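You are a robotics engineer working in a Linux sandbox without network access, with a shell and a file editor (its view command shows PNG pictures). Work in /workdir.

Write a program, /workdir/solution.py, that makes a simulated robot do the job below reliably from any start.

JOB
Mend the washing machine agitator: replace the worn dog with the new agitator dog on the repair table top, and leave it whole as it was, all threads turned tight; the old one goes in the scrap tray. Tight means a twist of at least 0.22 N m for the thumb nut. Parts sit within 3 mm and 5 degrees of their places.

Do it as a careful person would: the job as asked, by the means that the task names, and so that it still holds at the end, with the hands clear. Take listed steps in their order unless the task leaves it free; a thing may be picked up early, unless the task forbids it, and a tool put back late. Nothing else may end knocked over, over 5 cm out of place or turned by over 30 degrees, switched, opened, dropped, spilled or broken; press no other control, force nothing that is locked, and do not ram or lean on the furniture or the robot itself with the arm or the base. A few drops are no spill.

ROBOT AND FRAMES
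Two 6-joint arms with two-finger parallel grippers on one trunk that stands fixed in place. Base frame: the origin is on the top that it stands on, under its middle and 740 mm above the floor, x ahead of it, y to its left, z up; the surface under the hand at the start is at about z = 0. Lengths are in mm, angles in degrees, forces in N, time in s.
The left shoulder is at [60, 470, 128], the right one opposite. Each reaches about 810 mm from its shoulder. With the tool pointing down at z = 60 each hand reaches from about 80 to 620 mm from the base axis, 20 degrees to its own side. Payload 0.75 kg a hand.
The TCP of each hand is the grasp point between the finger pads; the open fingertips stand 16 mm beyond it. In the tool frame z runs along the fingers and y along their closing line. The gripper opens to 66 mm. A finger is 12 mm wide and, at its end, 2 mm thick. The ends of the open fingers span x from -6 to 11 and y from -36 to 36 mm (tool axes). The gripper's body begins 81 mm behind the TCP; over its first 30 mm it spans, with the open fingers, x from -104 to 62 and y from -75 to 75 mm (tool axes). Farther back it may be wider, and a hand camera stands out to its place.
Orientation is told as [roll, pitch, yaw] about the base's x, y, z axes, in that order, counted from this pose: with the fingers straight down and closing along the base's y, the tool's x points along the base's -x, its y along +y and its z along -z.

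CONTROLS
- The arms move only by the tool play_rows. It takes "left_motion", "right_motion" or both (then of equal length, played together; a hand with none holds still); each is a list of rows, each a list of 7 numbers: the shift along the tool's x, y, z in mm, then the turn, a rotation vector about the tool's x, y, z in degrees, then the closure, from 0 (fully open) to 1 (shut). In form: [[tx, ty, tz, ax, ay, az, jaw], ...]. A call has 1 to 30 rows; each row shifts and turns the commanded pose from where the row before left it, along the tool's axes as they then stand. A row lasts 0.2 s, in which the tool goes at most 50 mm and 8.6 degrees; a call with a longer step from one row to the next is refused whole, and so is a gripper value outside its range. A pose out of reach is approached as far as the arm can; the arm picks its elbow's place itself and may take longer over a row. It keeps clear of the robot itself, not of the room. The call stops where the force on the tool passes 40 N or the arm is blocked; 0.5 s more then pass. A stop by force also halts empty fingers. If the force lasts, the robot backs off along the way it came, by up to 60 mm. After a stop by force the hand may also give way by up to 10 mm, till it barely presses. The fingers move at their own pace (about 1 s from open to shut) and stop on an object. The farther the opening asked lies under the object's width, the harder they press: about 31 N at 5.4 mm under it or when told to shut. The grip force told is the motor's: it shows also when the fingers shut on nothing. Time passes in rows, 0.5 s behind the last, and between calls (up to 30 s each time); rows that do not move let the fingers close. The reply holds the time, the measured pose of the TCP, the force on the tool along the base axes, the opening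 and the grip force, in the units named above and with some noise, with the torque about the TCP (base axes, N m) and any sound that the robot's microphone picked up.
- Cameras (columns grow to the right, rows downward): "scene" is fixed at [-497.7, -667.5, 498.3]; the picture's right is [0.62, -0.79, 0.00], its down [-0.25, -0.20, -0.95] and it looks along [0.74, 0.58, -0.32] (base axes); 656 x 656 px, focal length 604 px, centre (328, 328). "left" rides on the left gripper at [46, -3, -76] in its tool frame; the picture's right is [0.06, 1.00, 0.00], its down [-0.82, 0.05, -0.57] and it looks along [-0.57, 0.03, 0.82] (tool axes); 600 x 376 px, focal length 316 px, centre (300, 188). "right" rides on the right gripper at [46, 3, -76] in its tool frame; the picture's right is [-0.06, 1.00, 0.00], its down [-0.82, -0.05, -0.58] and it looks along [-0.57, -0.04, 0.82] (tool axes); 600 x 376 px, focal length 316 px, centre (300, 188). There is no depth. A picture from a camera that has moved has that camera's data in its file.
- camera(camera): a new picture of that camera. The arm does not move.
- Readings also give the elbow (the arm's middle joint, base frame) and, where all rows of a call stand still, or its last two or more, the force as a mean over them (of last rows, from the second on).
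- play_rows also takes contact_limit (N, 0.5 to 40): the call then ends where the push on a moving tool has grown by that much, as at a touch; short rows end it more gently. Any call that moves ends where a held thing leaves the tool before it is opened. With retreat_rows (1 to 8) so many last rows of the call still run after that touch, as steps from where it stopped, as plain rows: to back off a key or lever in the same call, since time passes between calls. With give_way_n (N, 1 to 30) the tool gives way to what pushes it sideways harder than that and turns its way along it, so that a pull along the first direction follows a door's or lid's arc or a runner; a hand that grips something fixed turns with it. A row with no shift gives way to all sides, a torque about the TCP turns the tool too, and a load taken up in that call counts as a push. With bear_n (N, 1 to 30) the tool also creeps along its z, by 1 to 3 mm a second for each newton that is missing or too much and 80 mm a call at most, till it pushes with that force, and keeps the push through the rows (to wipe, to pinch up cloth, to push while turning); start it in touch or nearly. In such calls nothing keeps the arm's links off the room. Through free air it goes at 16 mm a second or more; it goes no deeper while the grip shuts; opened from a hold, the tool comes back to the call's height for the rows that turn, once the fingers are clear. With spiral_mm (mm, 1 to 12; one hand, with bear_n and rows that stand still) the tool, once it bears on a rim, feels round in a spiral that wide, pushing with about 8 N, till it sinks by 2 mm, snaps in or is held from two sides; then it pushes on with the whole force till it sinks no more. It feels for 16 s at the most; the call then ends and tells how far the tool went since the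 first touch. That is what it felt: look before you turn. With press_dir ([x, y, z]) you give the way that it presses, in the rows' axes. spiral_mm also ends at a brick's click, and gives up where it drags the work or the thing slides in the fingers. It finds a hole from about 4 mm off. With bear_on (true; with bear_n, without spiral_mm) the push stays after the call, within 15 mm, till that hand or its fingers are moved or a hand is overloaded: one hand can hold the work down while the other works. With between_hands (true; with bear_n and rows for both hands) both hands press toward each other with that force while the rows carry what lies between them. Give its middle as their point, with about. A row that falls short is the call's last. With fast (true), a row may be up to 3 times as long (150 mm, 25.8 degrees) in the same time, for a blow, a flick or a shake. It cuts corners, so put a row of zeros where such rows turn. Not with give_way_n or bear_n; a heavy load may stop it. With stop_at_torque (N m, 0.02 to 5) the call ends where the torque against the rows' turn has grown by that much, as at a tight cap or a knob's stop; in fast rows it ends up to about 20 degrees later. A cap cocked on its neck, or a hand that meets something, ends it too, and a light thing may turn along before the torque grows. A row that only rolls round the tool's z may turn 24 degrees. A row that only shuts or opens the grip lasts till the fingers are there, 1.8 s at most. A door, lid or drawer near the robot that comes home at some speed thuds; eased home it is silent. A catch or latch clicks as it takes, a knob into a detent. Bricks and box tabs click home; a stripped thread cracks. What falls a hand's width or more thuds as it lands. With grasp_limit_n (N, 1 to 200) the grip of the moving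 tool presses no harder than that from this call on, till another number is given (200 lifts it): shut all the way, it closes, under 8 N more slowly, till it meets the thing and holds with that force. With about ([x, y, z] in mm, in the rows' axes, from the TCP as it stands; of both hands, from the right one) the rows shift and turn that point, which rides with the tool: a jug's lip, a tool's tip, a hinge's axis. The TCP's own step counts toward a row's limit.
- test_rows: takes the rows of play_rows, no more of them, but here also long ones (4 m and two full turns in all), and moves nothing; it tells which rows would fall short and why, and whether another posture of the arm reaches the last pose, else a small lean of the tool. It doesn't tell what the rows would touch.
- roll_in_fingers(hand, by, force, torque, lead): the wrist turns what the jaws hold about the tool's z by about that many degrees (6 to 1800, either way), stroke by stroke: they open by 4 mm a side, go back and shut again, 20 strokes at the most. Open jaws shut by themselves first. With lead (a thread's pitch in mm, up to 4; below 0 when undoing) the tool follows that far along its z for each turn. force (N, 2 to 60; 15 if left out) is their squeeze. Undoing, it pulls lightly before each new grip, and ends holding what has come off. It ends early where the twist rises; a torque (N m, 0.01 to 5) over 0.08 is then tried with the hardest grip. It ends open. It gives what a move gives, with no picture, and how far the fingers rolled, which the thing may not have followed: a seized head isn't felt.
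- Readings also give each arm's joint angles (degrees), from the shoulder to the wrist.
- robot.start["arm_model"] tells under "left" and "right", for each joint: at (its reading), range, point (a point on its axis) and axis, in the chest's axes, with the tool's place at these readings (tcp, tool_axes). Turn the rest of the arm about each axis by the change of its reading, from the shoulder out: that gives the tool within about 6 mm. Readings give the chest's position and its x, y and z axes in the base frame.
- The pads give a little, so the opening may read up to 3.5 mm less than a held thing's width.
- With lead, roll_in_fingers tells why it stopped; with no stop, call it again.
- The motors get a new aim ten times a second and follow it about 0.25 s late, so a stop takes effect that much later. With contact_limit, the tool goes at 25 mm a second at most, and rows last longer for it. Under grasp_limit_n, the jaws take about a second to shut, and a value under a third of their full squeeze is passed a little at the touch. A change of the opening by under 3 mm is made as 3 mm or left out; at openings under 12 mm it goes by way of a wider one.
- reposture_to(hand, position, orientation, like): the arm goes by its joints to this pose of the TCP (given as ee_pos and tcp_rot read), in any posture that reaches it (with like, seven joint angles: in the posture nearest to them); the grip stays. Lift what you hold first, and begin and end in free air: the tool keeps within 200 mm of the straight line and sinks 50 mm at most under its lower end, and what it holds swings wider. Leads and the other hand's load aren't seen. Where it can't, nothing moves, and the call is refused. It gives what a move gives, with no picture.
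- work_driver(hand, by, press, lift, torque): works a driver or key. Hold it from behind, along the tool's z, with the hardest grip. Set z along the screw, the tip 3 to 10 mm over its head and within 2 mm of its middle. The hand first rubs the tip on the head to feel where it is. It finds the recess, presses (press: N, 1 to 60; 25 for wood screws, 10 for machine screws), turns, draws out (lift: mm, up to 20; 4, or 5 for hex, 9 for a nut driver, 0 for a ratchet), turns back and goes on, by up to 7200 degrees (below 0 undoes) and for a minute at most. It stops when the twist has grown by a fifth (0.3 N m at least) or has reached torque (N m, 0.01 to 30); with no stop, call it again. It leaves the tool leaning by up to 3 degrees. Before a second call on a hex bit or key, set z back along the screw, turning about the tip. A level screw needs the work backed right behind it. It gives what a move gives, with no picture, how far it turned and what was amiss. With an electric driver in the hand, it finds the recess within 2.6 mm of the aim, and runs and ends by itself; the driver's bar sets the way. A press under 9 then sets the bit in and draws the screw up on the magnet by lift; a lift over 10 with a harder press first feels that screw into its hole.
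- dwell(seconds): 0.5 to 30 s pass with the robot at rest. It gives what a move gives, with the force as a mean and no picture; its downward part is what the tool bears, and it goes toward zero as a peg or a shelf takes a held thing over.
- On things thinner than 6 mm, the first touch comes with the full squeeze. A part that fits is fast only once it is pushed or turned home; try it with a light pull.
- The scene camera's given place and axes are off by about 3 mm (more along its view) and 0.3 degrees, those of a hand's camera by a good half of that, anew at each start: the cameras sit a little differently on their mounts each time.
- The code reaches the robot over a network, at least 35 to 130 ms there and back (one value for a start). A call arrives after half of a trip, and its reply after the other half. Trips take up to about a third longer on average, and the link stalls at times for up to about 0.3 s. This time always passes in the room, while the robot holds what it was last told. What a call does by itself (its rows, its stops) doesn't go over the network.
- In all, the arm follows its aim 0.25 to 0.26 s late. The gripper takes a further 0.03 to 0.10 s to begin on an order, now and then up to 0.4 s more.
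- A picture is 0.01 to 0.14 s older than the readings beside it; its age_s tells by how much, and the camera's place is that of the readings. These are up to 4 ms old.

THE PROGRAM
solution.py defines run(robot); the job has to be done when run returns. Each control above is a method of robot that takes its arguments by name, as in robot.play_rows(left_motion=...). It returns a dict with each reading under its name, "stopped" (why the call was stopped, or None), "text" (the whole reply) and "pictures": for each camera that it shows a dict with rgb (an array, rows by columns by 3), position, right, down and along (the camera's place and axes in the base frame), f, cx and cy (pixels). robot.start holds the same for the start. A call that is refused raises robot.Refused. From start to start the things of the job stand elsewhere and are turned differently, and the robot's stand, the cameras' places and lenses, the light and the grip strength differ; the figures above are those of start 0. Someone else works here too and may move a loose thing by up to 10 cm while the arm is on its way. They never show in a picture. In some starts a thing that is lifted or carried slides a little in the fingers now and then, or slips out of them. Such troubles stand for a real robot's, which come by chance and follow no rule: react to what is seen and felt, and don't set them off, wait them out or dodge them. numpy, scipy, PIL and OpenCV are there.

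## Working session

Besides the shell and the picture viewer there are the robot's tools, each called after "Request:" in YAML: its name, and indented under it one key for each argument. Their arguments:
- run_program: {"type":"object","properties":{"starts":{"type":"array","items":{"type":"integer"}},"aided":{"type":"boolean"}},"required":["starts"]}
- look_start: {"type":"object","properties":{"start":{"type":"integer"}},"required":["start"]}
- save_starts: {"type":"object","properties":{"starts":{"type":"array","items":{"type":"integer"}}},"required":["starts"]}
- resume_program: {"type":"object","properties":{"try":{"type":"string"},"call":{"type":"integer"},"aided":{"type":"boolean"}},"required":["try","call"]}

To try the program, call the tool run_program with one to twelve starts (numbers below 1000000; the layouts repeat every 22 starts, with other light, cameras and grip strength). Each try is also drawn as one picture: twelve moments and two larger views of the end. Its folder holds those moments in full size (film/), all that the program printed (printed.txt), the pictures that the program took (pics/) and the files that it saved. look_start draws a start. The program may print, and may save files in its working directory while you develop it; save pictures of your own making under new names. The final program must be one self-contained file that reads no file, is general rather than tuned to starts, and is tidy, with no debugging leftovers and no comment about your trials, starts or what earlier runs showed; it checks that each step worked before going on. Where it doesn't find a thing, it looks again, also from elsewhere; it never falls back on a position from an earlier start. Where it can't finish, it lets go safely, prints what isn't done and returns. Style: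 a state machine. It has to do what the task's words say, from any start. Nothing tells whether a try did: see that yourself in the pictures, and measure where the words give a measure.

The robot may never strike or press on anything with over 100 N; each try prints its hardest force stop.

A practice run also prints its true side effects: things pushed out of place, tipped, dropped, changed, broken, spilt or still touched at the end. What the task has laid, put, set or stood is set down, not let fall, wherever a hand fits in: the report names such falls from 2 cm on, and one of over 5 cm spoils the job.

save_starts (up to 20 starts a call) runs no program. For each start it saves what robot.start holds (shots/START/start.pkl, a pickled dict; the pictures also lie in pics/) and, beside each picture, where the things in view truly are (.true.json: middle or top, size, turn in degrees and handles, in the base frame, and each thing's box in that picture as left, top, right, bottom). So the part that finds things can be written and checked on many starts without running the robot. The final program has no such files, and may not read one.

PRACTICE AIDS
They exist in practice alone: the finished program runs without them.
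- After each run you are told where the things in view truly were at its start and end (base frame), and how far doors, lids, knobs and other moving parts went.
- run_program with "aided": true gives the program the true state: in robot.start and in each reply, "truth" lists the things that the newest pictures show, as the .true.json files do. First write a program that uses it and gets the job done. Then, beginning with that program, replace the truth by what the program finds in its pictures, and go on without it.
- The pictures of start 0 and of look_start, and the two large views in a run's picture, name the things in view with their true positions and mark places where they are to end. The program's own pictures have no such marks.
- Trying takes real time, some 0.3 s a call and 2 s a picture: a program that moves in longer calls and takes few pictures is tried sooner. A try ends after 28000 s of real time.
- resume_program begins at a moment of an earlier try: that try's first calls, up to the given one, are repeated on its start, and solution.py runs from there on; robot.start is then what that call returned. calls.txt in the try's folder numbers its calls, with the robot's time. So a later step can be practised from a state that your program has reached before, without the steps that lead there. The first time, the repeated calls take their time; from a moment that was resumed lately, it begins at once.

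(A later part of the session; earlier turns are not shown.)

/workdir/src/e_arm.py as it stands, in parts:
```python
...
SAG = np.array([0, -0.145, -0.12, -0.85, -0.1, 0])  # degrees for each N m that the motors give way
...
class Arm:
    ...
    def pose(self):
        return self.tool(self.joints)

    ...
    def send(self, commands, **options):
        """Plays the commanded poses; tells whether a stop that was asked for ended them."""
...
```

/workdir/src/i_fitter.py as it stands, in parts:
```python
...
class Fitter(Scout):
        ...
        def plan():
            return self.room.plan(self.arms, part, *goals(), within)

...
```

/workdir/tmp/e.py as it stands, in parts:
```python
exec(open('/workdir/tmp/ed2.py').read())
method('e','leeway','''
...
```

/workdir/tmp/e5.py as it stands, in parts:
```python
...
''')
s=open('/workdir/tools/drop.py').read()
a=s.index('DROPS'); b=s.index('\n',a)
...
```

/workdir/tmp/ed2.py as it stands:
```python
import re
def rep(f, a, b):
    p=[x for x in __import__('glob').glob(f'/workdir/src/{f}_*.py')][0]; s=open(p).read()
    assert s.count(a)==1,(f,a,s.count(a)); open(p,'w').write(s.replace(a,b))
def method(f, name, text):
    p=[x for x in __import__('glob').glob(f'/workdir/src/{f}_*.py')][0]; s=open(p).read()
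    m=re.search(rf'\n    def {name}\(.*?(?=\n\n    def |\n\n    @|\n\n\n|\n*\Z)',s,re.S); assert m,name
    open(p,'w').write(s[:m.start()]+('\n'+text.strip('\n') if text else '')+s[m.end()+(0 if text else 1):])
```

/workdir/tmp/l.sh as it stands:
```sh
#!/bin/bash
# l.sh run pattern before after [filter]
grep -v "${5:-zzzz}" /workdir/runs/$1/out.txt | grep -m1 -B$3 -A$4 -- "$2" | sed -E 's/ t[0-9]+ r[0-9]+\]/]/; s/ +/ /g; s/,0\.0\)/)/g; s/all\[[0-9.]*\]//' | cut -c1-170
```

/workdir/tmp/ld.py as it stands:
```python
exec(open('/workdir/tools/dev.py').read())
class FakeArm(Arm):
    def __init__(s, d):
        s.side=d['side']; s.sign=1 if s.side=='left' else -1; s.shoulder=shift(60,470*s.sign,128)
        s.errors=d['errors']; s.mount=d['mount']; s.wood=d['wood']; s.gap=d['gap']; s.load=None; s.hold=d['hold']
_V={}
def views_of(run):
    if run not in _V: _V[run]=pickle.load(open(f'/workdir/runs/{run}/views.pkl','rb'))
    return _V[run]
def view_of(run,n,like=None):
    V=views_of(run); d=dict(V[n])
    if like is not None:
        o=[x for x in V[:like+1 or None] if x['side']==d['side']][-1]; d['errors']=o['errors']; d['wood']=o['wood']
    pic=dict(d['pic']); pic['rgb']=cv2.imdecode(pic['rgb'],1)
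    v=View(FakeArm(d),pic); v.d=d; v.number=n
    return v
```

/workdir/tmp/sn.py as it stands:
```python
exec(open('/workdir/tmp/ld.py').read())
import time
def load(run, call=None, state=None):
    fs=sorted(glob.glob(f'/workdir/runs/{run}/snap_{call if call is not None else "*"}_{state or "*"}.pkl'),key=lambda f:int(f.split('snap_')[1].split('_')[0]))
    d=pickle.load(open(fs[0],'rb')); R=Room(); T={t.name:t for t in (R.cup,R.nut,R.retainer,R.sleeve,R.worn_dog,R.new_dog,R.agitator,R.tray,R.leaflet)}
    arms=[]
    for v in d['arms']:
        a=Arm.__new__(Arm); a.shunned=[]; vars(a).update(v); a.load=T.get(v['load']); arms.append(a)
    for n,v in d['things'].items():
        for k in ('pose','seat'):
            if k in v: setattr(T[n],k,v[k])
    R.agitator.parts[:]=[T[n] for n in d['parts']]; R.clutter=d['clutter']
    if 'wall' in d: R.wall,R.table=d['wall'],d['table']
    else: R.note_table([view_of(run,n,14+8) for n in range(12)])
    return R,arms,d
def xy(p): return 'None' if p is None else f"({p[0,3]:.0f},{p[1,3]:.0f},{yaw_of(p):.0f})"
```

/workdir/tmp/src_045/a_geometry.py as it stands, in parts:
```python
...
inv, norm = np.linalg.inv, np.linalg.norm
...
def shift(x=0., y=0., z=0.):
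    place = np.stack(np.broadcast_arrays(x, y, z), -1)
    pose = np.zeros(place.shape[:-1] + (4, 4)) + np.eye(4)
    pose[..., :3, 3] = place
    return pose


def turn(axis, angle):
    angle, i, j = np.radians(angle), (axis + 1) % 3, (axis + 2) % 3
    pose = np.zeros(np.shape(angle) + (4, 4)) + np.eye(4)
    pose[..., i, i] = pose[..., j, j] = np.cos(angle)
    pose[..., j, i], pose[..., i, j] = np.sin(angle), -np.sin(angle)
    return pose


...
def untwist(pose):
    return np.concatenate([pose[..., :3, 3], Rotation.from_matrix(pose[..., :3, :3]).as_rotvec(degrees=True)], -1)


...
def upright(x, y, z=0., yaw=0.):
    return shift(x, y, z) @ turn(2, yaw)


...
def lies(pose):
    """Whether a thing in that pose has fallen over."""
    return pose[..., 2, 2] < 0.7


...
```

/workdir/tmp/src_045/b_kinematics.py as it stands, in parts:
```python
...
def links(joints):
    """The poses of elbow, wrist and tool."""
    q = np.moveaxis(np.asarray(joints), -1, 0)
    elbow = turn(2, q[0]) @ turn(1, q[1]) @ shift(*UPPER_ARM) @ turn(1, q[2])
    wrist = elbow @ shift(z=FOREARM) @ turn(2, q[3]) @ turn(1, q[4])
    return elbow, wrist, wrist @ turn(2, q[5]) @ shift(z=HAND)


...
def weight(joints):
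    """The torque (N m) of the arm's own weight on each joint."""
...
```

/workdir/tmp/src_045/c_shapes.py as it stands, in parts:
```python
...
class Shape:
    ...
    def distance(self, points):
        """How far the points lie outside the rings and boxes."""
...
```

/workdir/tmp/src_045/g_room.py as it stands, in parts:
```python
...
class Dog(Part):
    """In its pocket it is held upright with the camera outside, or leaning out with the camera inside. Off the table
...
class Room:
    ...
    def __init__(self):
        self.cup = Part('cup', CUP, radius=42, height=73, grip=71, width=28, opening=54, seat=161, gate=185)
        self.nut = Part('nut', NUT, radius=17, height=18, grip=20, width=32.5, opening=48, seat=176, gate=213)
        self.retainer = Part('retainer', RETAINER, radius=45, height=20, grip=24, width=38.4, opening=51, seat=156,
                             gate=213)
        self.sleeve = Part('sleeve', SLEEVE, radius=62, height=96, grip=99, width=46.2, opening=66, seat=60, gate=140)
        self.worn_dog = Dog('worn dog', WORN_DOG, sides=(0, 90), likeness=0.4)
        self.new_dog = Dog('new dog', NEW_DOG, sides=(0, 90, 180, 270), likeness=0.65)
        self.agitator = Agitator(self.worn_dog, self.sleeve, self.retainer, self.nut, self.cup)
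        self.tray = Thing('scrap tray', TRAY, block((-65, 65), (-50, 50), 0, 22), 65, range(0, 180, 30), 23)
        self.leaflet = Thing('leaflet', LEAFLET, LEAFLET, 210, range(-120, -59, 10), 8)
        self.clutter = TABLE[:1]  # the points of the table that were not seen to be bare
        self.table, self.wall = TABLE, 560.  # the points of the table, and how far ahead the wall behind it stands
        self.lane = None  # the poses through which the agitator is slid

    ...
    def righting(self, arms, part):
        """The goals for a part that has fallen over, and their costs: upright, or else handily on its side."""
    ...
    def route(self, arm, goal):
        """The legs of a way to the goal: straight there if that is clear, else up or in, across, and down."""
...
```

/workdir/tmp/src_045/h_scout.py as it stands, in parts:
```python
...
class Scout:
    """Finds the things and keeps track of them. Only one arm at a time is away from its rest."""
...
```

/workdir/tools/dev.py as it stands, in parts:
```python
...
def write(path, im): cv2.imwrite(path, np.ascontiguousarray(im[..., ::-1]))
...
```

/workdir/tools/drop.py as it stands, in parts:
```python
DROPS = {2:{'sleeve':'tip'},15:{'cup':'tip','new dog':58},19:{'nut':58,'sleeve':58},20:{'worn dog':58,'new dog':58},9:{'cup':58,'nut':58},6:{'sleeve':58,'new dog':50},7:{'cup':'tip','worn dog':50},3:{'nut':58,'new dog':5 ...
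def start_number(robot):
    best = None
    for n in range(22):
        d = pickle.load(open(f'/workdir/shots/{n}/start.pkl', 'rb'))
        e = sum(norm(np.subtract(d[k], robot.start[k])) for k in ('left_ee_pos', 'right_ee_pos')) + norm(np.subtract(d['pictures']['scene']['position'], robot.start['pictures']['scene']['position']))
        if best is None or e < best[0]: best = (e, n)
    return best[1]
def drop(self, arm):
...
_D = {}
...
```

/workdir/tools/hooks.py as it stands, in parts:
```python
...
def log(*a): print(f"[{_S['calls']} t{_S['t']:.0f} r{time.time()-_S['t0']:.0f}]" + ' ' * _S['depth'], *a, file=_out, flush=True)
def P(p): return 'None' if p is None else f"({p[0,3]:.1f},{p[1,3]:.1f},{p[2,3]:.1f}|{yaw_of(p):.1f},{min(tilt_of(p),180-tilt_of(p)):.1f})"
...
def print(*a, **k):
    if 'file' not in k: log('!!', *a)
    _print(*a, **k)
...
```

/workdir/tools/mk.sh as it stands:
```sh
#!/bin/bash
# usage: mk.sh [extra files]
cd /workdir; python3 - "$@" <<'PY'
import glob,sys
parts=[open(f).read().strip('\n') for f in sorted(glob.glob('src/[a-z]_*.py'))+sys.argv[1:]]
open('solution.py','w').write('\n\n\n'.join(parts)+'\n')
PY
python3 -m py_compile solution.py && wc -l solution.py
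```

View /workdir/tmp/m.png

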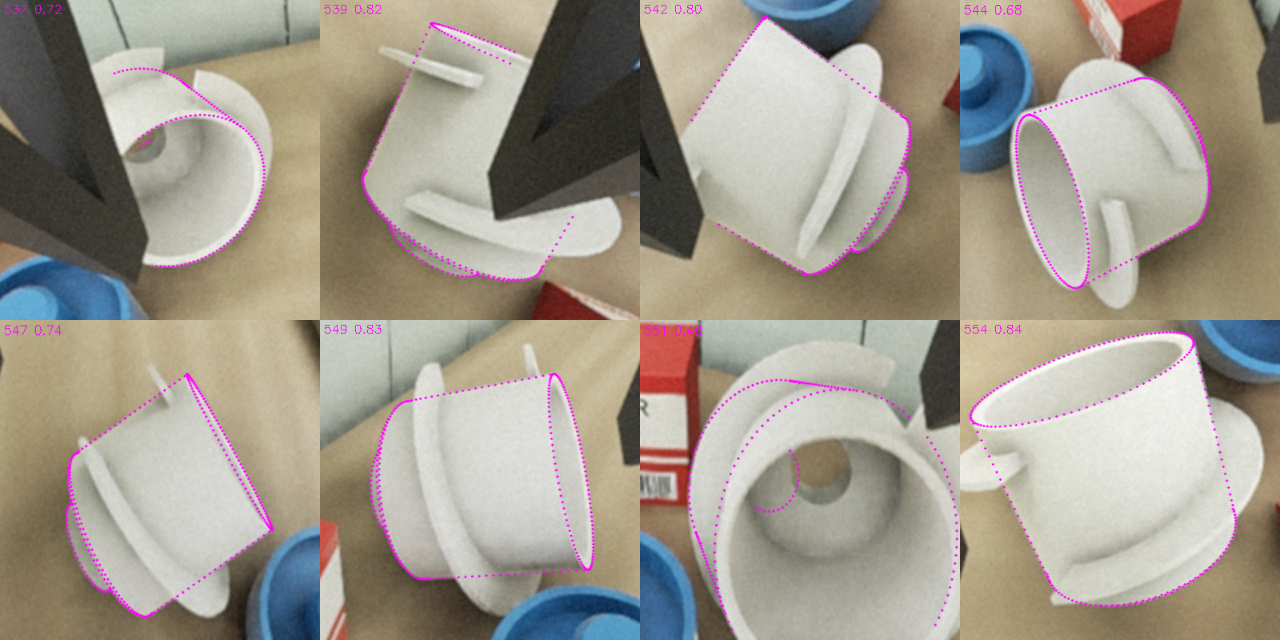

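```bash
cd /workdir; python3 - <<'PY'
exec(open('tmp/ed2.py').read())
rep('g', """        self.worn_dog = Dog(""", """        self.sleeve.flanks = [shift(z=53) @ turn(1, 107) @ shift(z=-48)]  # on its auger, the neck slopes down
        self.worn_dog = Dog(""")
PY
cat > tmp/s3.py <<'PY'
exec(open('/workdir/tmp/sn.py').read())
import sys
rng=np.random.default_rng(1); ok=0; n=0
for run in ('045_start112','045_start113','045_start116','045_start118','045_start120'):
    R,arms,d=load(run,None,'SLEEVE_ON'); S=R.sleeve; berth=S.pose; row=[]
    for yaw in range(0,360,45):
        for k in range(30):
            t=rng.uniform(0,.6); p=(1-t)*berth[:2,3]+t*R.agitator.pose[:2,3]+rng.normal(0,40,2)
            if R.distance(np.array([[*p,40.]]),S)[0]>62: break
        S.pose=upright(*p,0,yaw)@S.flanks[0]; t0=time.time()
        try:
            m=R.plan(arms,S,*R.righting(arms,S)); row.append(f"{yaw}:({p[0]:.0f},{p[1]:.0f}){m.arm.side[0]}{m.effort:.0f}{'L' if lies(m.goal) else 'U'}"); ok+=1
        except Blocked: row.append(f'{yaw}:({p[0]:.0f},{p[1]:.0f})--')
        n+=1
    print(run,' '.join(row),round(time.time()-t0,1))
print(ok,n)
PY
python3 tmp/s3.py
```

```text
045_start112 0:(373,-226)-- 45:(411,-205)-- 90:(360,-254)r14U 135:(350,-249)r16U 180:(374,-231)r21U 225:(425,-193)r26U 270:(383,-225)-- 315:(353,-244)-- 0.1
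045_start113 0:(363,288)l10U 45:(421,269)l9U 90:(363,332)l9U 135:(426,261)l11U 180:(446,279)l10U 225:(392,284)l13U 270:(435,271)l9U 315:(386,296)l9U 0.4
045_start116 0:(296,410)l10U 45:(294,369)l10U 90:(278,373)l11U 135:(275,432)l14U 180:(288,395)-- 225:(308,375)l10U 270:(266,407)l10U 315:(282,405)l10U 0.4
045_start118 0:(223,417)l15U 45:(237,421)l18U 90:(293,538)l14U 135:(251,710)-- 180:(223,618)-- 225:(244,500)-- 270:(242,442)l17U 315:(310,554)l21U 0.1
045_start120 0:(372,320)l11U 45:(412,291)l10U 90:(356,379)l11U 135:(359,347)l10U 180:(391,267)-- 225:(397,361)l15U 270:(394,349)l14U 315:(432,326)-- 0.0
30 40
```

```bash
cd /workdir; python3 - <<'PY'
s=open('tools/drop.py').read()
s=s[s.index('\n'):]
s="DROPS = {2:{'sleeve':'tip'},16:{'sleeve':'tip'},5:{'sleeve':'tip'},8:{'sleeve':'tip'}}\nWAYS = {0:['sleeve'],1:['sleeve','cup'],3:['sleeve','nut'],4:['cup','sleeve'],6:['retainer','sleeve'],7:['retainer','cup'],9:['cup','retainer'],10:['sleeve','retainer']}"+s
s+='''
_fly = Scout.fly
def fly(self, arm, goal):
    if 'start' not in _D: _D['start'] = start_number(arm.robot); _D['todo'] = list(DROPS.get(_D['start'], ())); log('start number', _D['start'])
    todo = _D.setdefault('ways', list(WAYS.get(_D['start'], ())))
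    if arm.load and arm.load.name in todo:
        todo.remove(arm.load.name); rng = np.random.default_rng(_D['start'] * 7 + len(arm.load.name))
        path = np.vstack(self.room.route(arm, goal)); k = max(1, int(len(path) * rng.uniform(0.15, 0.8)))
        commands = links(path[:k + 2] + SAG * weight(path[:k + 2]))[2]
        arm.send(commands[:k - 1]) if k > 1 else None
        log('DROP way', arm.load.name, P(arm.pose @ arm.hold), k, len(path))
        rows = [[*s.tolist(), max(0., 1 - (arm.gap + 8) / 66)] for s in untwist(inv(np.array([arm.command, *commands[k - 1:-1]])) @ commands[k - 1:])]
        arm.closure = rows[0][-1]; arm.send(commands[k - 1:]); arm.closure = 1.; arm.send(arm.command[None])
    _fly(self, arm, goal)
Scout.fly = fly
STOP = 'DOG_OUT'
'''
open('tools/drop.py','w').write(s)
PY
tools/mk.sh tools/hooks.py tools/drop.py
```

```text
2011 solution.py
```

Request:
run_program:
  starts: [2,16,5,8,0,1,3,4,6,7,9,10]
  aided: true

```text
start 2: the program ran to its end; ended at 575 s after 353 calls; force stops 0; side effects: none; picture: runs/052_start2/film.png
truly, at the start (base frame, mm): agitator base middle [86.0, -255.0, 105.0], turned -90.0 degrees; thrust ring middle [86.0, -255.0, 57.0], turned -90.0 degrees; agitator dog middle [237.0, -472.0, 11.0], turned 92.0 degrees; auger sleeve middle [86.0, -255.0, 108.0], turned -90.0 degrees; retainer plate middle [86.0, -255.0, 166.0], turned -90.0 degrees; softener cup middle [86.0, -255.0, 198.0], turned -90.0 degrees; scrap top [129.0, 3.0, 4.0], turned -93.0 degrees; leaflet middle [395.0, -541.0, 133.0], turned -80.0 degrees; washer parts box middle [480.0, 320.0, 40.0], turned -78.0 degrees
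truly, at the end (base frame, mm): agitator base middle [174.0, -258.0, 105.0], turned -91.0 degrees; thrust ring middle [174.0, -258.0, 58.0], turned -91.0 degrees; dog carrier middle [173.0, -258.0, 113.0], turned -91.0 degrees; agitator dog middle [173.0, -285.0, 123.0], turned -91.0 degrees; agitator dog middle [201.0, -258.0, 123.0], turned -1.0 degrees; agitator dog middle [174.0, -230.0, 123.0], turned 89.0 degrees; agitator dog middle [237.0, -472.0, 11.0], turned 92.0 degrees; auger sleeve middle [420.0, -199.0, 48.0], turned -95.0 degrees; retainer plate middle [292.0, -47.0, 10.0], turned -57.0 degrees; thumb nut middle [222.0, -592.0, 9.0], turned -102.0 degrees; softener cup middle [443.0, -43.0, 37.0], turned 149.0 degrees; worn dog middle [145.0, -257.0, 123.0], turned 179.0 degrees; scrap top [129.0, 3.0, 4.0], turned -93.0 degrees; leaflet middle [395.0, -541.0, 133.0], turned -80.0 degrees; scrap tray middle [129.0, 3.0, 11.0], turned -93.0 degrees; washer parts box middle [484.0, 320.0, 40.0], turned -78.0 degrees
While trying to take off the sleeve: the sleeve meets something above the table.

start 16: the program ran to its end; ended at 530 s after 329 calls; force stops 0; side effects: none; picture: runs/052_start16/film.png
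truly, at the start (base frame, mm): agitator base middle [150.0, 235.0, 105.0], turned -68.0 degrees; thrust ring middle [150.0, 235.0, 57.0], turned -68.0 degrees; agitator dog middle [176.0, -31.0, 11.0], turned 168.0 degrees; auger sleeve middle [150.0, 235.0, 108.0], turned -68.0 degrees; retainer plate middle [150.0, 235.0, 166.0], turned -68.0 degrees; softener cup middle [150.0, 235.0, 198.0], turned -68.0 degrees; scrap top [288.0, 500.0, 4.0], turned -128.0 degrees; scrap tray middle [288.0, 500.0, 11.0], turned -128.0 degrees; leaflet middle [392.0, -224.0, 133.0], turned -75.0 degrees
truly, at the end (base frame, mm): agitator base middle [188.0, 247.0, 105.0], turned -69.0 degrees; thrust ring middle [188.0, 247.0, 58.0], turned -69.0 degrees; dog carrier middle [188.0, 247.0, 113.0], turned -69.0 degrees; agitator dog middle [198.0, 221.0, 123.0], turned -69.0 degrees; agitator dog middle [214.0, 257.0, 123.0], turned 21.0 degrees; agitator dog middle [178.0, 273.0, 123.0], turned 111.0 degrees; agitator dog middle [176.0, -31.0, 11.0], turned 168.0 degrees; auger sleeve middle [393.0, 323.0, 48.0], turned -17.0 degrees; retainer plate middle [472.0, 489.0, 10.0], turned -16.0 degrees; thumb nut middle [399.0, 594.0, 9.0], turned 103.0 degrees; softener cup middle [364.0, 141.0, 37.0], turned -9.0 degrees; worn dog middle [162.0, 237.0, 123.0], turned -159.0 degrees; scrap top [288.0, 500.0, 4.0], turned -128.0 degrees; scrap tray middle [288.0, 500.0, 11.0], turned -128.0 degrees; leaflet middle [392.0, -224.0, 133.0], turned -75.0 degrees
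While trying to take off the sleeve: the sleeve has left the fingers.

start 5: the program ran to its end; ended at 716 s after 394 calls; force stops 0; side effects: none; picture: runs/052_start5/film.png
truly, at the start (base frame, mm): agitator base middle [107.0, -213.0, 105.0], turned -58.0 degrees; thrust ring middle [107.0, -213.0, 57.0], turned -58.0 degrees; agitator dog middle [270.0, -486.0, 11.0], turned -122.0 degrees; auger sleeve middle [107.0, -213.0, 108.0], turned -58.0 degrees; retainer plate middle [107.0, -213.0, 166.0], turned -58.0 degrees; softener cup middle [107.0, -213.0, 198.0], turned -58.0 degrees; scrap top [204.0, 95.0, 4.0], turned -87.0 degrees; leaflet middle [440.0, -599.0, 133.0], turned -90.0 degrees; washer parts box middle [530.0, 320.0, 40.0], turned -78.0 degrees
truly, at the end (base frame, mm): agitator base middle [204.0, -214.0, 105.0], turned -57.0 degrees; dog carrier middle [203.0, -214.0, 113.0], turned -57.0 degrees; agitator dog middle [218.0, -237.0, 123.0], turned -57.0 degrees; agitator dog middle [270.0, -486.0, 11.0], turned -122.0 degrees; auger sleeve middle [528.0, 66.0, 52.0], turned -157.0 degrees; retainer plate middle [219.0, -597.0, 10.0], turned -178.0 degrees; thumb nut middle [293.0, -350.0, 9.0], turned -132.0 degrees; softener cup middle [368.0, -95.0, 37.0], turned -178.0 degrees; scrap top [204.0, 95.0, 4.0], turned -87.0 degrees; leaflet middle [440.0, -599.0, 133.0], turned -90.0 degrees; washer parts box middle [530.0, 320.0, 40.0], turned -78.0 degrees
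While trying to take off the sleeve: the sleeve is not where it was.
While trying to take off the sleeve: there is no clear way for the right arm.
While trying to take off the sleeve: there is no clear way for the right arm.
While trying to take off the sleeve: there is no clear way for the right arm.
While trying to take off the sleeve: there is no clear way for the right arm.
While trying to take off the sleeve: there is no clear way for the right arm.
Not done: take off the sleeve; put the worn dog in the scrap tray; set in the new dog; put on the sleeve; put on the retainer; screw the nut tight; press on the cup; slide the agitator back.

start 8: the program ran to its end; ended at 628 s after 390 calls; force stops 0; side effects: none; picture: runs/052_start8/film.png
truly, at the start (base frame, mm): agitator base middle [166.0, 186.0, 105.0], turned -106.0 degrees; thrust ring middle [166.0, 186.0, 57.0], turned -106.0 degrees; agitator dog middle [140.0, 11.0, 11.0], turned 71.0 degrees; auger sleeve middle [166.0, 186.0, 108.0], turned -106.0 degrees; retainer plate middle [166.0, 186.0, 166.0], turned -106.0 degrees; softener cup middle [166.0, 186.0, 198.0], turned -106.0 degrees; scrap top [364.0, 425.0, 4.0], turned -63.0 degrees; scrap tray middle [364.0, 425.0, 11.0], turned -63.0 degrees
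truly, at the end (base frame, mm): agitator base middle [171.0, 232.0, 105.0], turned -106.0 degrees; thrust ring middle [171.0, 232.0, 58.0], turned -106.0 degrees; dog carrier middle [171.0, 232.0, 113.0], turned -106.0 degrees; agitator dog middle [164.0, 205.0, 123.0], turned -106.0 degrees; agitator dog middle [198.0, 224.0, 123.0], turned -16.0 degrees; agitator dog middle [179.0, 259.0, 123.0], turned 74.0 degrees; agitator dog middle [140.0, 11.0, 11.0], turned 71.0 degrees; auger sleeve middle [245.0, 591.0, 52.0], turned -147.0 degrees; retainer plate middle [506.0, 528.0, 10.0], turned 74.0 degrees; thumb nut middle [509.0, 326.0, 9.0], turned 15.0 degrees; softener cup middle [407.0, 601.0, 37.0], turned -46.0 degrees; worn dog middle [144.0, 240.0, 123.0], turned 164.0 degrees; scrap top [364.0, 425.0, 4.0], turned -63.0 degrees; scrap tray middle [364.0, 425.0, 11.0], turned -63.0 degrees
While trying to take off the sleeve: the sleeve was tipped by the hook.
While trying to take off the sleeve: there is no clear way for the left arm.
While trying to take off the sleeve: there is no clear way for the left arm.
While trying to take off the sleeve: there is no clear way for the left arm.
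While trying to take off the sleeve: there is no clear way for the left arm.
While trying to take off the sleeve: there is no clear way for the left arm.
Not done: take off the sleeve; put the worn dog in the scrap tray; set in the new dog; put on the sleeve; put on the retainer; screw the nut tight; press on the cup; slide the agitator back.

start 0: the program ran to its end; ended at 569 s after 323 calls; force stops 0; side effects: none; picture: runs/052_start0/film.png
truly, at the start (base frame, mm): agitator base middle [199.0, -99.0, 105.0], turned -104.0 degrees; thrust ring middle [199.0, -99.0, 57.0], turned -104.0 degrees; agitator dog middle [39.0, -170.0, 11.0], turned 13.0 degrees; auger sleeve middle [199.0, -99.0, 108.0], turned -104.0 degrees; retainer plate middle [199.0, -99.0, 166.0], turned -104.0 degrees; softener cup middle [199.0, -99.0, 198.0], turned -104.0 degrees; scrap top [191.0, 164.0, 4.0], turned -56.0 degrees; leaflet middle [507.0, -301.0, 133.0], turned -91.0 degrees; washer parts box middle [530.0, 420.0, 40.0], turned -78.0 degrees
truly, at the end (base frame, mm): agitator base middle [259.0, -142.0, 105.0], turned -104.0 degrees; thrust ring middle [259.0, -141.0, 58.0], turned -99.0 degrees; dog carrier middle [259.0, -141.0, 113.0], turned -104.0 degrees; agitator dog middle [252.0, -168.0, 123.0], turned -104.0 degrees; agitator dog middle [286.0, -148.0, 123.0], turned -14.0 degrees; agitator dog middle [265.0, -114.0, 123.0], turned 76.0 degrees; agitator dog middle [39.0, -170.0, 11.0], turned 13.0 degrees; auger sleeve middle [236.0, -292.0, 51.0], turned 96.0 degrees; retainer plate middle [262.0, -551.0, 10.0], turned -165.0 degrees; thumb nut middle [389.0, -603.0, 9.0], turned -108.0 degrees; softener cup middle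 [135.0, -339.0, 37.0], turned -108.0 degrees; worn dog middle [232.0, -134.0, 123.0], turned 166.0 degrees; scrap top [191.0, 164.0, 4.0], turned -56.0 degrees; leaflet middle [507.0, -301.0, 133.0], turned -91.0 degrees; washer parts box middle [530.0, 420.0, 40.0], turned -78.0 degrees
While trying to take off the sleeve: the sleeve has left the fingers.
While trying to take off the sleeve: no hand can bring the sleeve to its place.
While trying to take off the sleeve: no hand can bring the sleeve to its place.
While trying to take off the sleeve: no hand can bring the sleeve to its place.
While trying to take off the sleeve: no hand can bring the sleeve to its place.
While trying to take off the sleeve: no hand can bring the sleeve to its place.
Not done: take off the sleeve; put the worn dog in the scrap tray; set in the new dog; put on the sleeve; put on the retainer; screw the nut tight; press on the cup; slide the agitator back.

start 1: the program ran to its end; ended at 604 s after 356 calls; force stops 0; side effects: none; picture: runs/052_start1/film.png
truly, at the start (base frame, mm): agitator base middle [142.0, 231.0, 105.0], turned -90.0 degrees; thrust ring middle [142.0, 231.0, 57.0], turned -90.0 degrees; auger sleeve middle [142.0, 231.0, 108.0], turned -90.0 degrees; retainer plate middle [142.0, 231.0, 166.0], turned -90.0 degrees; softener cup middle [142.0, 231.0, 198.0], turned -90.0 degrees; scrap top [253.0, 484.0, 4.0], turned -64.0 degrees; scrap tray middle [253.0, 484.0, 11.0], turned -64.0 degrees; leaflet middle [411.0, -129.0, 133.0], turned -75.0 degrees
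truly, at the end (base frame, mm): agitator base middle [226.0, 239.0, 105.0], turned -89.0 degrees; thrust ring middle [226.0, 239.0, 58.0], turned -90.0 degrees; dog carrier middle [226.0, 239.0, 113.0], turned -89.0 degrees; agitator dog middle [226.0, 211.0, 123.0], turned -89.0 degrees; agitator dog middle [254.0, 239.0, 123.0], turned 1.0 degrees; agitator dog middle [226.0, 266.0, 123.0], turned 91.0 degrees; auger sleeve middle [442.0, 345.0, 48.0], turned -42.0 degrees; retainer plate middle [419.0, 520.0, 10.0], turned -25.0 degrees; thumb nut middle [490.0, 193.0, 9.0], turned 18.0 degrees; softener cup middle [519.0, 594.0, 37.0], turned -165.0 degrees; worn dog middle [198.0, 238.0, 123.0], turned -179.0 degrees; scrap top [253.0, 484.0, 4.0], turned -64.0 degrees; scrap tray middle [253.0, 484.0, 11.0], turned -64.0 degrees; washer parts box middle [530.0, 720.0, 40.0], turned -78.0 degrees
While trying to take off the cup: the cup has left the fingers.
While trying to take off the sleeve: the sleeve has left the fingers.

start 3: the program ran to its end; ended at 533 s after 319 calls; force stops 0; side effects: none; picture: runs/052_start3/film.png
truly, at the start (base frame, mm): agitator base middle [103.0, 222.0, 105.0], turned -113.0 degrees; thrust ring middle [103.0, 222.0, 57.0], turned -113.0 degrees; agitator dog middle [271.0, -76.0, 11.0], turned -169.0 degrees; auger sleeve middle [103.0, 222.0, 108.0], turned -113.0 degrees; retainer plate middle [103.0, 222.0, 166.0], turned -113.0 degrees; softener cup middle [103.0, 222.0, 198.0], turned -113.0 degrees; scrap top [260.0, 537.0, 4.0], turned -111.0 degrees; leaflet middle [420.0, -197.0, 133.0], turned -97.0 degrees; scrap tray middle [260.0, 537.0, 11.0], turned -111.0 degrees
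truly, at the end (base frame, mm): agitator base middle [202.0, 187.0, 105.0], turned -113.0 degrees; thrust ring middle [203.0, 187.0, 58.0], turned -113.0 degrees; dog carrier middle [202.0, 187.0, 113.0], turned -113.0 degrees; agitator dog middle [191.0, 161.0, 123.0], turned -113.0 degrees; agitator dog middle [271.0, -76.0, 11.0], turned -169.0 degrees; auger sleeve middle [387.0, 339.0, 48.0], turned -52.0 degrees; retainer plate middle [513.0, 211.0, 10.0], turned -113.0 degrees; thumb nut middle [394.0, 516.0, 9.0], turned 159.0 degrees; softener cup middle [519.0, 462.0, 37.0], turned 70.0 degrees; worn dog middle [176.0, 198.0, 123.0], turned 157.0 degrees; scrap top [260.0, 537.0, 4.0], turned -111.0 degrees; scrap tray middle [260.0, 537.0, 11.0], turned -111.0 degrees; leaflet middle [420.0, -197.0, 133.0], turned -97.0 degrees
While trying to unscrew the nut: the nut has left the fingers.
While trying to take off the sleeve: the sleeve has left the fingers.

start 4: the program ran to its end; ended at 558 s after 332 calls; force stops 0; side effects: none; picture: runs/052_start4/film.png
truly, at the start (base frame, mm): agitator base middle [131.0, -230.0, 105.0], turned -128.0 degrees; thrust ring middle [131.0, -230.0, 57.0], turned -128.0 degrees; auger sleeve middle [131.0, -230.0, 108.0], turned -128.0 degrees; retainer plate middle [131.0, -230.0, 166.0], turned -128.0 degrees; softener cup middle [131.0, -230.0, 198.0], turned -128.0 degrees; scrap top [146.0, 127.0, 4.0], turned -123.0 degrees; leaflet middle [441.0, -528.0, 133.0], turned -92.0 degrees; washer parts box middle [530.0, 320.0, 40.0], turned -78.0 degrees
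truly, at the end (base frame, mm): agitator base middle [207.0, -250.0, 105.0], turned -128.0 degrees; thrust ring middle [207.0, -249.0, 58.0], turned -128.0 degrees; dog carrier middle [206.0, -249.0, 113.0], turned -127.0 degrees; agitator dog middle [223.0, -228.0, 123.0], turned 54.0 degrees; agitator dog middle [276.0, -449.0, 11.0], turned 84.0 degrees; auger sleeve middle [206.0, -272.0, 168.0], turned -171.0 degrees; retainer plate middle [229.0, -600.0, 10.0], turned 112.0 degrees; thumb nut middle [262.0, -24.0, 9.0], turned -77.0 degrees; softener cup middle [387.0, -50.0, 37.0], turned -180.0 degrees; worn dog middle [184.0, -233.0, 123.0], turned 144.0 degrees; scrap top [146.0, 127.0, 4.0], turned -123.0 degrees; leaflet middle [441.0, -528.0, 133.0], turned -92.0 degrees; scrap tray middle [146.0, 127.0, 11.0], turned -123.0 degrees
While trying to take off the cup: the cup has left the fingers.
While trying to take off the sleeve: the sleeve has left the fingers.
While trying to take off the sleeve: the sleeve is not where it was.

start 6: the program ran to its end; ended at 1438 s after 576 calls; force stops 0; side effects: none; picture: runs/052_start6/film.png
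truly, at the start (base frame, mm): agitator base middle [249.0, 17.0, 105.0], turned -87.0 degrees; thrust ring middle [249.0, 17.0, 57.0], turned -87.0 degrees; agitator dog middle [158.0, -273.0, 11.0], turned 50.0 degrees; auger sleeve middle [249.0, 17.0, 108.0], turned -87.0 degrees; retainer plate middle [249.0, 17.0, 166.0], turned -87.0 degrees; softener cup middle [249.0, 17.0, 198.0], turned -87.0 degrees; scrap top [371.0, 261.0, 4.0], turned -129.0 degrees; leaflet middle [409.0, -355.0, 133.0], turned -90.0 degrees; scrap tray middle [371.0, 261.0, 11.0], turned -129.0 degrees
truly, at the end (base frame, mm): agitator base middle [228.0, 69.0, 105.0], turned -86.0 degrees; thrust ring middle [228.0, 69.0, 58.0], turned -98.0 degrees; dog carrier middle [228.0, 69.0, 113.0], turned -86.0 degrees; agitator dog middle [230.0, 41.0, 123.0], turned -86.0 degrees; agitator dog middle [256.0, 71.0, 123.0], turned 4.0 degrees; agitator dog middle [226.0, 97.0, 123.0], turned 94.0 degrees; agitator dog middle [158.0, -273.0, 11.0], turned 50.0 degrees; auger sleeve middle [147.0, 244.0, 53.0], turned 52.0 degrees; retainer plate middle [190.0, 299.0, 10.0], turned 158.0 degrees; worn dog middle [200.0, 67.0, 123.0], turned -176.0 degrees; scrap top [371.0, 261.0, 4.0], turned -129.0 degrees; leaflet middle [409.0, -355.0, 133.0], turned -90.0 degrees; scrap tray middle [371.0, 261.0, 11.0], turned -129.0 degrees
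While trying to take off the retainer: the retainer has left the fingers.
While trying to take off the sleeve: the sleeve has left the fingers.
While trying to take off the sleeve: the sleeve cannot be found.
While trying to take off the sleeve: the sleeve cannot be found.
While trying to take off the sleeve: the sleeve cannot be found.
While trying to take off the sleeve: the sleeve cannot be found.
While trying to take off the sleeve: the sleeve cannot be found.
Not done: take off the sleeve; put the worn dog in the scrap tray; set in the new dog; put on the sleeve; put on the retainer; screw the nut tight; press on the cup; slide the agitator back.

start 7: the program ran to its end; ended at 333 s after 142 calls; force stops 0; side effects: none; picture: runs/052_start7/film.png
truly, at the start (base frame, mm): agitator base middle [203.0, 244.0, 105.0], turned -55.0 degrees; thrust ring middle [203.0, 244.0, 57.0], turned -55.0 degrees; agitator dog middle [212.0, -98.0, 11.0], turned 154.0 degrees; auger sleeve middle [203.0, 244.0, 108.0], turned -55.0 degrees; retainer plate middle [203.0, 244.0, 166.0], turned -55.0 degrees; softener cup middle [203.0, 244.0, 198.0], turned -55.0 degrees; scrap top [270.0, 486.0, 4.0], turned -80.0 degrees; scrap tray middle [270.0, 486.0, 11.0], turned -80.0 degrees; leaflet middle [429.0, -154.0, 133.0], turned -98.0 degrees
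truly, at the end (base frame, mm): agitator base middle [203.0, 244.0, 105.0], turned -55.0 degrees; thrust ring middle [203.0, 244.0, 57.0], turned -55.0 degrees; agitator dog middle [212.0, -98.0, 11.0], turned 154.0 degrees; auger sleeve middle [203.0, 244.0, 108.0], turned -55.0 degrees; retainer plate middle [203.0, 244.0, 166.0], turned -55.0 degrees; thumb nut middle [203.0, 244.0, 185.0], turned -55.0 degrees; softener cup middle [386.0, 249.0, 37.0], turned 45.0 degrees; scrap top [270.0, 486.0, 4.0], turned -80.0 degrees; scrap tray middle [270.0, 486.0, 11.0], turned -80.0 degrees
While trying to take off the cup: the cup has left the fingers.
While trying to take off the cup: the cup is not where it was.
While trying to take off the cup: the cup is not where it was.
While trying to take off the cup: the cup is not where it was.
While trying to take off the cup: the cup is not where it was.
While trying to take off the cup: the cup is not where it was.
Not done: take off the cup; slide the agitator to where a hand can work on it; unscrew the nut; take off the retainer; take off the sleeve; put the worn dog in the scrap tray; set in the new dog; put on the sleeve; put on the retainer; screw the nut tight; press on the cup; slide the agitator back.

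start 9: the program ran to its end; ended at 1197 s after 485 calls; force stops 0; side effects: none; picture: runs/052_start9/film.png
truly, at the start (base frame, mm): agitator base middle [197.0, -115.0, 105.0], turned -95.0 degrees; thrust ring middle [197.0, -115.0, 57.0], turned -95.0 degrees; agitator dog middle [200.0, -362.0, 11.0], turned -146.0 degrees; auger sleeve middle [197.0, -115.0, 108.0], turned -95.0 degrees; retainer plate middle [197.0, -115.0, 166.0], turned -95.0 degrees; softener cup middle [197.0, -115.0, 198.0], turned -95.0 degrees; scrap top [212.0, 225.0, 4.0], turned -107.0 degrees; leaflet middle [443.0, -407.0, 133.0], turned -87.0 degrees; washer parts box middle [530.0, 420.0, 40.0], turned -78.0 degrees; scrap tray middle [212.0, 225.0, 11.0], turned -107.0 degrees
truly, at the end (base frame, mm): agitator base middle [216.0, -167.0, 105.0], turned -94.0 degrees; thrust ring middle [215.0, -168.0, 58.0], turned -94.0 degrees; agitator dog middle [200.0, -362.0, 11.0], turned -146.0 degrees; auger sleeve middle [215.0, -168.0, 108.0], turned -95.0 degrees; retainer plate middle [413.0, -93.0, 10.0], turned -33.0 degrees; thumb nut middle [268.0, -424.0, 9.0], turned -41.0 degrees; softener cup middle [363.0, -12.0, 37.0], turned -150.0 degrees; scrap top [212.0, 225.0, 4.0], turned -107.0 degrees; leaflet middle [443.0, -407.0, 133.0], turned -87.0 degrees; scrap tray middle [212.0, 225.0, 11.0], turned -107.0 degrees
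While trying to take off the cup: the cup has left the fingers.
While trying to take off the retainer: the retainer has left the fingers.
While trying to take off the retainer: the retainer cannot be found.
While trying to take off the retainer: the retainer cannot be found.
While trying to take off the retainer: the retainer cannot be found.
While trying to take off the retainer: the retainer cannot be found.
While trying to take off the retainer: the retainer cannot be found.
Not done: take off the retainer; take off the sleeve; put the worn dog in the scrap tray; set in the new dog; put on the sleeve; put on the retainer; screw the nut tight; press on the cup; slide the agitator back.

start 10: the program ran to its end; ended at 954 s after 427 calls; force stops 0; side effects: none; picture: runs/052_start10/film.png
truly, at the start (base frame, mm): agitator base middle [204.0, 224.0, 105.0], turned -54.0 degrees; thrust ring middle [204.0, 224.0, 57.0], turned -54.0 degrees; agitator dog middle [171.0, -53.0, 11.0], turned -124.0 degrees; auger sleeve middle [204.0, 224.0, 108.0], turned -54.0 degrees; retainer plate middle [204.0, 224.0, 166.0], turned -54.0 degrees; softener cup middle [204.0, 224.0, 198.0], turned -54.0 degrees; scrap top [279.0, 531.0, 4.0], turned -90.0 degrees; scrap tray middle [279.0, 531.0, 11.0], turned -90.0 degrees
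truly, at the end (base frame, mm): agitator base middle [201.0, 229.0, 105.0], turned -54.0 degrees; thrust ring middle [201.0, 229.0, 58.0], turned -54.0 degrees; dog carrier middle [201.0, 229.0, 113.0], turned -54.0 degrees; agitator dog middle [171.0, -53.0, 11.0], turned -124.0 degrees; auger sleeve middle [201.0, 229.0, 108.0], turned -54.0 degrees; retainer plate middle [333.0, 297.0, 10.0], turned 167.0 degrees; thumb nut middle [259.0, 401.0, 9.0], turned -171.0 degrees; softener cup middle [312.0, 49.0, 37.0], turned -51.0 degrees; scrap top [279.0, 531.0, 4.0], turned -90.0 degrees; scrap tray middle [279.0, 531.0, 11.0], turned -90.0 degrees
While trying to take off the retainer: the retainer has left the fingers.
While trying to take off the retainer: the retainer cannot be found.
While trying to take off the retainer: the retainer cannot be found.
While trying to take off the retainer: the retainer cannot be found.
While trying to take off the retainer: the retainer cannot be found.
While trying to take off the retainer: the retainer cannot be found.
Not done: take off the retainer; take off the sleeve; put the worn dog in the scrap tray; set in the new dog; put on the sleeve; put on the retainer; screw the nut tight; press on the cup; slide the agitator back.
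```

```bash
cd /workdir; tmp/l.sh 052_start7 "DROP way" 1 30; echo; tmp/l.sh 052_start5 "DROP tip" 0 60 "fly\|settle"; echo; tmp/l.sh 052_start8 "by the hook" 6 32 "settle"
```

```text
[78] set_down left (415.0,150.0,0.0|-60.0)
[79] DROP way cup (260.5,200.5,227.6|-16.6,0.4) 7 14
[81] !! While trying to take off the cup: the cup has left the fingers.
[81] recover 
[82] grip 12.0 -> 12.1 (321.1,166.2,235.1|-92.6,0.1)
[83] grip 66.0 -> 65.7 (320.6,166.4,235.0|-92.6,0.2)
[84] grip 66.0 -> 66.0 (259.4,-469.2,362.2|-0.1,0.3)
[84] locate cup
[85] fly left (317.5,180.9,171.2|-60.0) -> miss [ 1.47 -1.73 1.59] q [-49. 6. 92. 1. 82. 12.]
[86] sight cup (321.6,166.5,0.0|-32.6) 33.0 1.0 -> False (321.6,166.5,0.0|-32.6) T(386,250,-26|46,145) #27 e0.48 c-0.07 all[0.14, 0.16, 0.25, 0.36, 0.25, 0.31, 0.11, 0.48
[87] fly left (353.7,216.6,171.2|120.0) -> miss [-1.35 1.13 -0.13] q [ -41. 6. 93. 1. 81. -160.]
[88] sight cup (349.5,231.0,0.0|-32.6) 33.0 1.0 -> False (321.6,166.5,0.0|-32.6) T(386,250,-26|46,145) #28 e0.41 c0.93 all[0.27, 0.22, 0.44, 0.41, 0.33, 0.36, 0.28, 0.26,
[90] fly left (428.3,248.4,163.1|180.0,15.0) -> miss [-0.62 -1.67 0.42] q [-28. 24. 70. -6. 100. 152.]
[91] sight cup (381.0,252.0,0.0|-32.6) 33.0 1.0 -> False (321.6,166.5,0.0|-32.6) T(386,250,-26|46,145) #29 e0.34 c0.74 all[0.17, 0.25, 0.22, 0.23, 0.25, 0.31, 0.28, 0.34,
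[92] fly left (371.2,328.2,146.7|-80.0,30.0) -> miss [-0.6 -0.77 -0.27] q [ -9. -8. 120. -31. 63. 86.]
[93] sight cup (381.0,252.0,0.0|-32.6) 33.0 1.0 -> False (321.6,166.5,0.0|-32.6) T(386,250,-26|46,145) #30 e0.44 c0.77 all[0.22, 0.38, 0.24, 0.32, 0.21, 0.28, 0.44, 0.42,
[94] fly left (438.7,241.5,161.3|20.0,30.0) -> miss [-0.7 -0.1 1.02] q [-23. 32. 60. -20. 110. -45.]
[95] sight cup (391.5,220.5,0.0|-32.6) 33.0 1.0 -> False (321.6,166.5,0.0|-32.6) T(386,250,-26|46,145) #31 e0.32 c0.99 all[0.2, 0.3, 0.31, 0.34, 0.27, 0.29, 0.29, 0.32, 0
[97] fly left (317.8,239.7,223.6|160.0,30.0) -> miss [-0.37 -0.45 -0.41] q [-51. -19. 115. 19. 59. 144.]
[98] sight cup (381.0,220.5,0.0|-32.6) 33.0 1.0 -> True (375.3,245.2,-0.7|-32.6) T(386,250,-26|46,145) #32 e0.47 c0.87 all[0.47, 0.39, 0.33, 0.36, 0.34, 0.3, 0.38, 0.37, 
[98] stand_up cup
[98] STATE CUP_OFF cpu 61 mem 473
[98] take_off cup
[98] approach cup 
[99] grip 54.0 -> 53.6 (316.8,238.6,223.1|160.1,29.8)
[100] fly left (375.3,245.2,105.3|-32.6) -> miss [-1.07 -0.54 0.69] q [-36. 9. 102. 1. 70. -2.]
[101] sight cup (375.3,245.2,-0.7|-32.6) 14.0 1.0 -> False (375.3,245.2,-0.7|-32.6) T(386,250,-26|46,145) #33 e0.32 c0.89 
[101] !! While trying to take off the cup: the cup is not where it was.
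[101] recover 
[102] grip 65.6 -> 65.7 (374.7,245.1,106.1|-32.6,0.1)
[104] grip 66.0 -> 65.7 (375.5,245.5,116.6|-32.6,0.2)
[105] grip 66.0 -> 66.0 (259.4,-469.5,362.3|-0.0,0.4)

[300] DROP tip sleeve
[300] approach sleeve 
[301] grip 66.0 -> 66.0 (439.7,-250.2,133.8|30.0,0.1)
[304] sight sleeve (439.4,-250.5,0.9|-60.0) 14.0 1.0 -> True (440.1,-249.7,1.3|-60.0) T(442,-248,0|-117,0) #59 e0.82 c0.99 
[310] lower (434.4,-246.4,100.4|150.0,47.0) 7.0 -> 1.7 at (434.2,-245.9,102.1|150.1,46.8) F 1.6
[311] sight sleeve (440.1,-249.7,1.3|-60.0) 14.0 0.0 -> True (439.9,-249.7,0.9|-60.0) T(442,-248,0|-117,0) #60 e0.82 c0.85 all[0.82, 0.82]
[314] grip 0.0 -> 47.2 (434.1,-245.6,100.0|150.4,46.6)
[314] lift right
[317] pull 25.0 -> True F -4.8 (433.4,-246.1,105.7|150.8,46.5)
[320] behold sleeve change [-0.72 -1.08 -0.53 0.31 0.73 0.01] hold [-67.89 -1.08 72.69] (439.6,-247.8,33.0|-59.2,0.3) T(442,-247,32|-117,0) #61 e0.81 c0.75 
[320] set_down right (467.0,84.8,67.0|-60.0,73.0)
[323] behold sleeve change [ 0. 0. 0. -0. 0. -0.] hold [-67.89 -1.08 72.69] (467.1,85.5,99.0|-60.5,73.2) T(492,47,-12|-161,107) #62 e0.66 c-0.16 
[334] lower (512.3,-0.3,27.3|110.7,66.5) 3.0 -> 14.4 at (513.9,0.9,41.7|110.2,67.2) F 7.0
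[334] release right
[336] grip 66.0 -> 66.0 (513.8,0.6,41.8|110.0,67.1)
[338] sight sleeve (468.9,85.8,67.3|-60.2,72.5) 14.0 1.0 -> False (468.9,85.8,67.3|-60.2,72.5) T(528,66,-33|-157,109) #63 e0.26 c0.30 
[338] !! While trying to take off the sleeve: the sleeve is not where it was.
[338] recover 
[339] grip 66.0 -> 66.0 (260.9,469.4,360.6|-0.2,0.5)
[341] grip 66.0 -> 66.0 (517.8,1.7,160.7|108.9,67.4)
[341] locate sleeve
[345] sight sleeve (496.4,38.2,0.0|-0.0) 43.0 1.0 -> True (513.9,107.8,65.0|-71.6,72.9) T(528,66,-33|-157,109) #64 e0.73 c0.87 all[0.21, 0.33, 0.42, 0.37, 0.29, 0.27, 0.2
[345] stand_up sleeve
[345] approach sleeve 
[346] grip 66.0 -> 66.0 (260.5,-468.5,358.4|0.6,0.3)
[347] !! While trying to take off the sleeve: there is no clear way for the right arm.
[347] recover 
[348] grip 66.0 -> 66.0 (259.9,471.4,361.1|0.1,0.1)
[349] grip 66.0 -> 66.0 (260.7,-468.4,358.7|0.6,0.3)
[349] locate agitator
[351] sight agitator (201.6,-215.3,1.1|0.0) 67.0 1.0 -> True (201.7,-215.7,1.3|32.3) T(204,-214,0|-57,0) #65 e0.65 c0.37 
[351] stand_up agitator
[351] locate sleeve
[354] sight sleeve (531.2,55.4,0.0|-0.0) 43.0 1.0 -> False (513.9,107.8,65.0|-71.6,72.9) T(528,66,-33|-157,109) #66 e0.65 c0.87 all[0.19, 0.25, 0.27, 0.35, 0.32, 0.31, 0.
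[357] sight sleeve (544.5,62.0,0.0|-71.6) 43.0 1.0 -> True (511.9,106.6,68.5|-71.0,71.5) T(528,66,-33|-157,109) #67 e0.86 c0.78 all[0.19, 0.37, 0.36, 0.33, 0.32, 0.27, 0.
[357] stand_up sleeve
[357] approach sleeve 
[358] grip 66.0 -> 66.0 (466.9,-3.7,182.0|40.2,29.7)
[358] !! While trying to take off the sleeve: there is no clear way for the right arm.
[358] recover 
[359] grip 66.0 -> 66.0 (261.5,470.0,360.1|-0.2,0.1)
[360] grip 66.0 -> 66.0 (467.3,-3.7,182.3|40.3,29.8)
[360] locate agitator
[362] sight agitator (201.7,-215.7,1.3|32.3) 67.0 1.0 -> True (201.6,-215.5,0.9|32.2) T(204,-214,0|-57,0) #68 e0.69 c0.48 
[362] stand_up agitator
[362] locate sleeve
[365] sight sleeve (529.7,54.8,0.0|-0.0) 43.0 1.0 -> False (511.9,106.6,68.5|-71.0,71.5) T(528,66,-33|-157,109) #69 e0.63 c0.86 all[0.15, 0.26, 0.3, 0.36, 0.31, 0.33, 0.2
[368] sight sleeve (544.5,62.0,0.0|-71.0) 43.0 1.0 -> True (511.8,106.5,68.4|-71.0,71.5) T(528,66,-33|-157,109) #70 e0.87 c0.74 all[0.15, 0.4, 0.36, 0.36, 0.37, 0.33, 0.3
[368] stand_up sleeve
[368] approach sleeve 
[369] grip 66.0 -> 66.0 (469.8,-5.9,185.3|40.5,30.1)
[369] !! While trying to take off the sleeve: there is no clear way for the right arm.
[369] recover 
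[370] grip 66.0 -> 66.0 (260.9,470.2,361.0|-0.2,0.1)
[371] grip 66.0 -> 66.0 (469.8,-6.0,185.8|40.5,30.1)
[371] locate agitator
[373] sight agitator (201.6,-215.5,0.9|32.2) 67.0 1.0 -> True (201.7,-216.0,1.1|31.9) T(204,-214,0|-57,0) #71 e0.64 c0.36 
[373] stand_up agitator
[373] locate sleeve
[376] sight sleeve (529.7,54.8,0.0|-0.0) 43.0 1.0 -> False (511.8,106.5,68.4|-71.0,71.5) T(528,66,-33|-157,109) #72 e0.67 c0.89 all[0.19, 0.27, 0.3, 0.36, 0.33, 0.33, 0.2
[379] sight sleeve (544.5,62.0,0.0|-71.0) 43.0 1.0 -> True (512.3,106.1,68.5|-71.2,71.6) T(528,66,-33|-157,109) #73 e0.83 c0.76 all[0.17, 0.42, 0.36, 0.39, 0.31, 0.22, 0.

[339] fly left (288.6,544.0,82.7|-59.9,32.4) -> miss [-1.45 0.87 -1.13] q [ -3. -3. 131. 27. 77. 49.]
[340] behold sleeve change [ 0.07 0.05 -0.2 0.04 0.02 -0.01] hold [89.17 0.22 33.39] (240.3,625.3,101.3|-59.5,72.9) T(253,585,-1|-144,106) #62 e0.71 c0.40 
[349] lower (288.5,544.0,32.5|-60.0,32.4) 3.0 -> 13.2 at (288.0,544.8,45.7|-59.6,32.8) F 15.6
[349] release left
[351] grip 66.0 -> 65.8 (288.0,544.7,45.7|-59.7,32.8)
[353] sight sleeve (241.0,625.1,65.9|-59.7,72.6) 14.0 1.0 -> True (234.6,631.8,68.6|-61.9,71.0) T(245,591,-33|-147,109) #63 e0.81 c0.28 
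[353] !! While trying to take off the sleeve: the sleeve was tipped by the hook.
[353] recover 
[355] grip 66.0 -> 65.8 (288.7,543.9,138.4|-59.1,33.0)
[356] grip 66.0 -> 66.0 (261.5,-470.9,359.6|0.1,0.4)
[356] locate sleeve
[357] fly left (240.3,571.2,212.9|40.0) -> miss [2.27 0.54 0.01] q [ 29. -29. 120. -0. 91. -7.]
[358] sight sleeve (260.5,583.8,0.0|-0.0) 43.0 1.0 -> True (232.2,632.2,68.2|-62.0,71.9) T(245,591,-33|-147,109) #64 e0.81 c0.70 all[0.25, 0.29, 0.32, 0.32, 0.36, 0.46, 0
[358] stand_up sleeve
[358] approach sleeve 
[359] grip 66.0 -> 65.8 (242.5,571.9,213.2|40.7,0.3)
[359] !! While trying to take off the sleeve: there is no clear way for the left arm.
[359] recover 
[360] grip 66.0 -> 65.8 (242.5,572.0,213.3|40.7,0.3)
[361] grip 66.0 -> 66.0 (261.5,-470.9,359.6|0.1,0.4)
[361] locate agitator
[362] fly left (169.9,242.8,412.5|100.0,15.0) -> miss [ 3.63 -2.51 1.47] q [ -59. -18. 73. -6. 114. -157.]
[363] sight agitator (180.0,231.9,1.1|0.0) 67.0 1.0 -> True (181.2,232.2,1.1|-15.8) T(171,232,0|-106,0) #65 e0.76 c0.37 
[363] stand_up agitator
[363] locate sleeve
[364] fly left (237.8,571.2,212.9|40.0) -> miss [ 0.76 -0.18 -0.62] q [ 30. -30. 121. 0. 91. -6.]
[365] sight sleeve (257.9,583.8,0.0|-0.0) 43.0 1.0 -> True (232.3,632.5,68.1|-62.2,72.1) T(245,591,-33|-147,109) #66 e0.85 c0.70 all[0.21, 0.28, 0.35, 0.36, 0.31, 0.54, 0
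[365] stand_up sleeve
[365] approach sleeve 
[366] grip 66.0 -> 65.8 (238.6,571.1,212.5|40.6,0.3)
[366] !! While trying to take off the sleeve: there is no clear way for the left arm.
[366] recover 
[367] grip 66.0 -> 65.8 (238.6,571.1,212.5|40.6,0.3)
[368] grip 66.0 -> 66.0 (261.5,-470.9,359.6|0.1,0.4)
[368] locate agitator
[369] fly left (171.3,244.4,412.5|100.0,15.0) -> miss [ 0.88 -3.51 -0.6 ] q [ -59. -19. 74. -6. 113. -157.]
[370] sight agitator (181.2,232.2,1.1|-15.8) 67.0 1.0 -> True (181.6,232.4,1.0|-16.1) T(171,232,0|-106,0) #67 e0.76 c0.39 
[370] stand_up agitator
[370] locate sleeve
```

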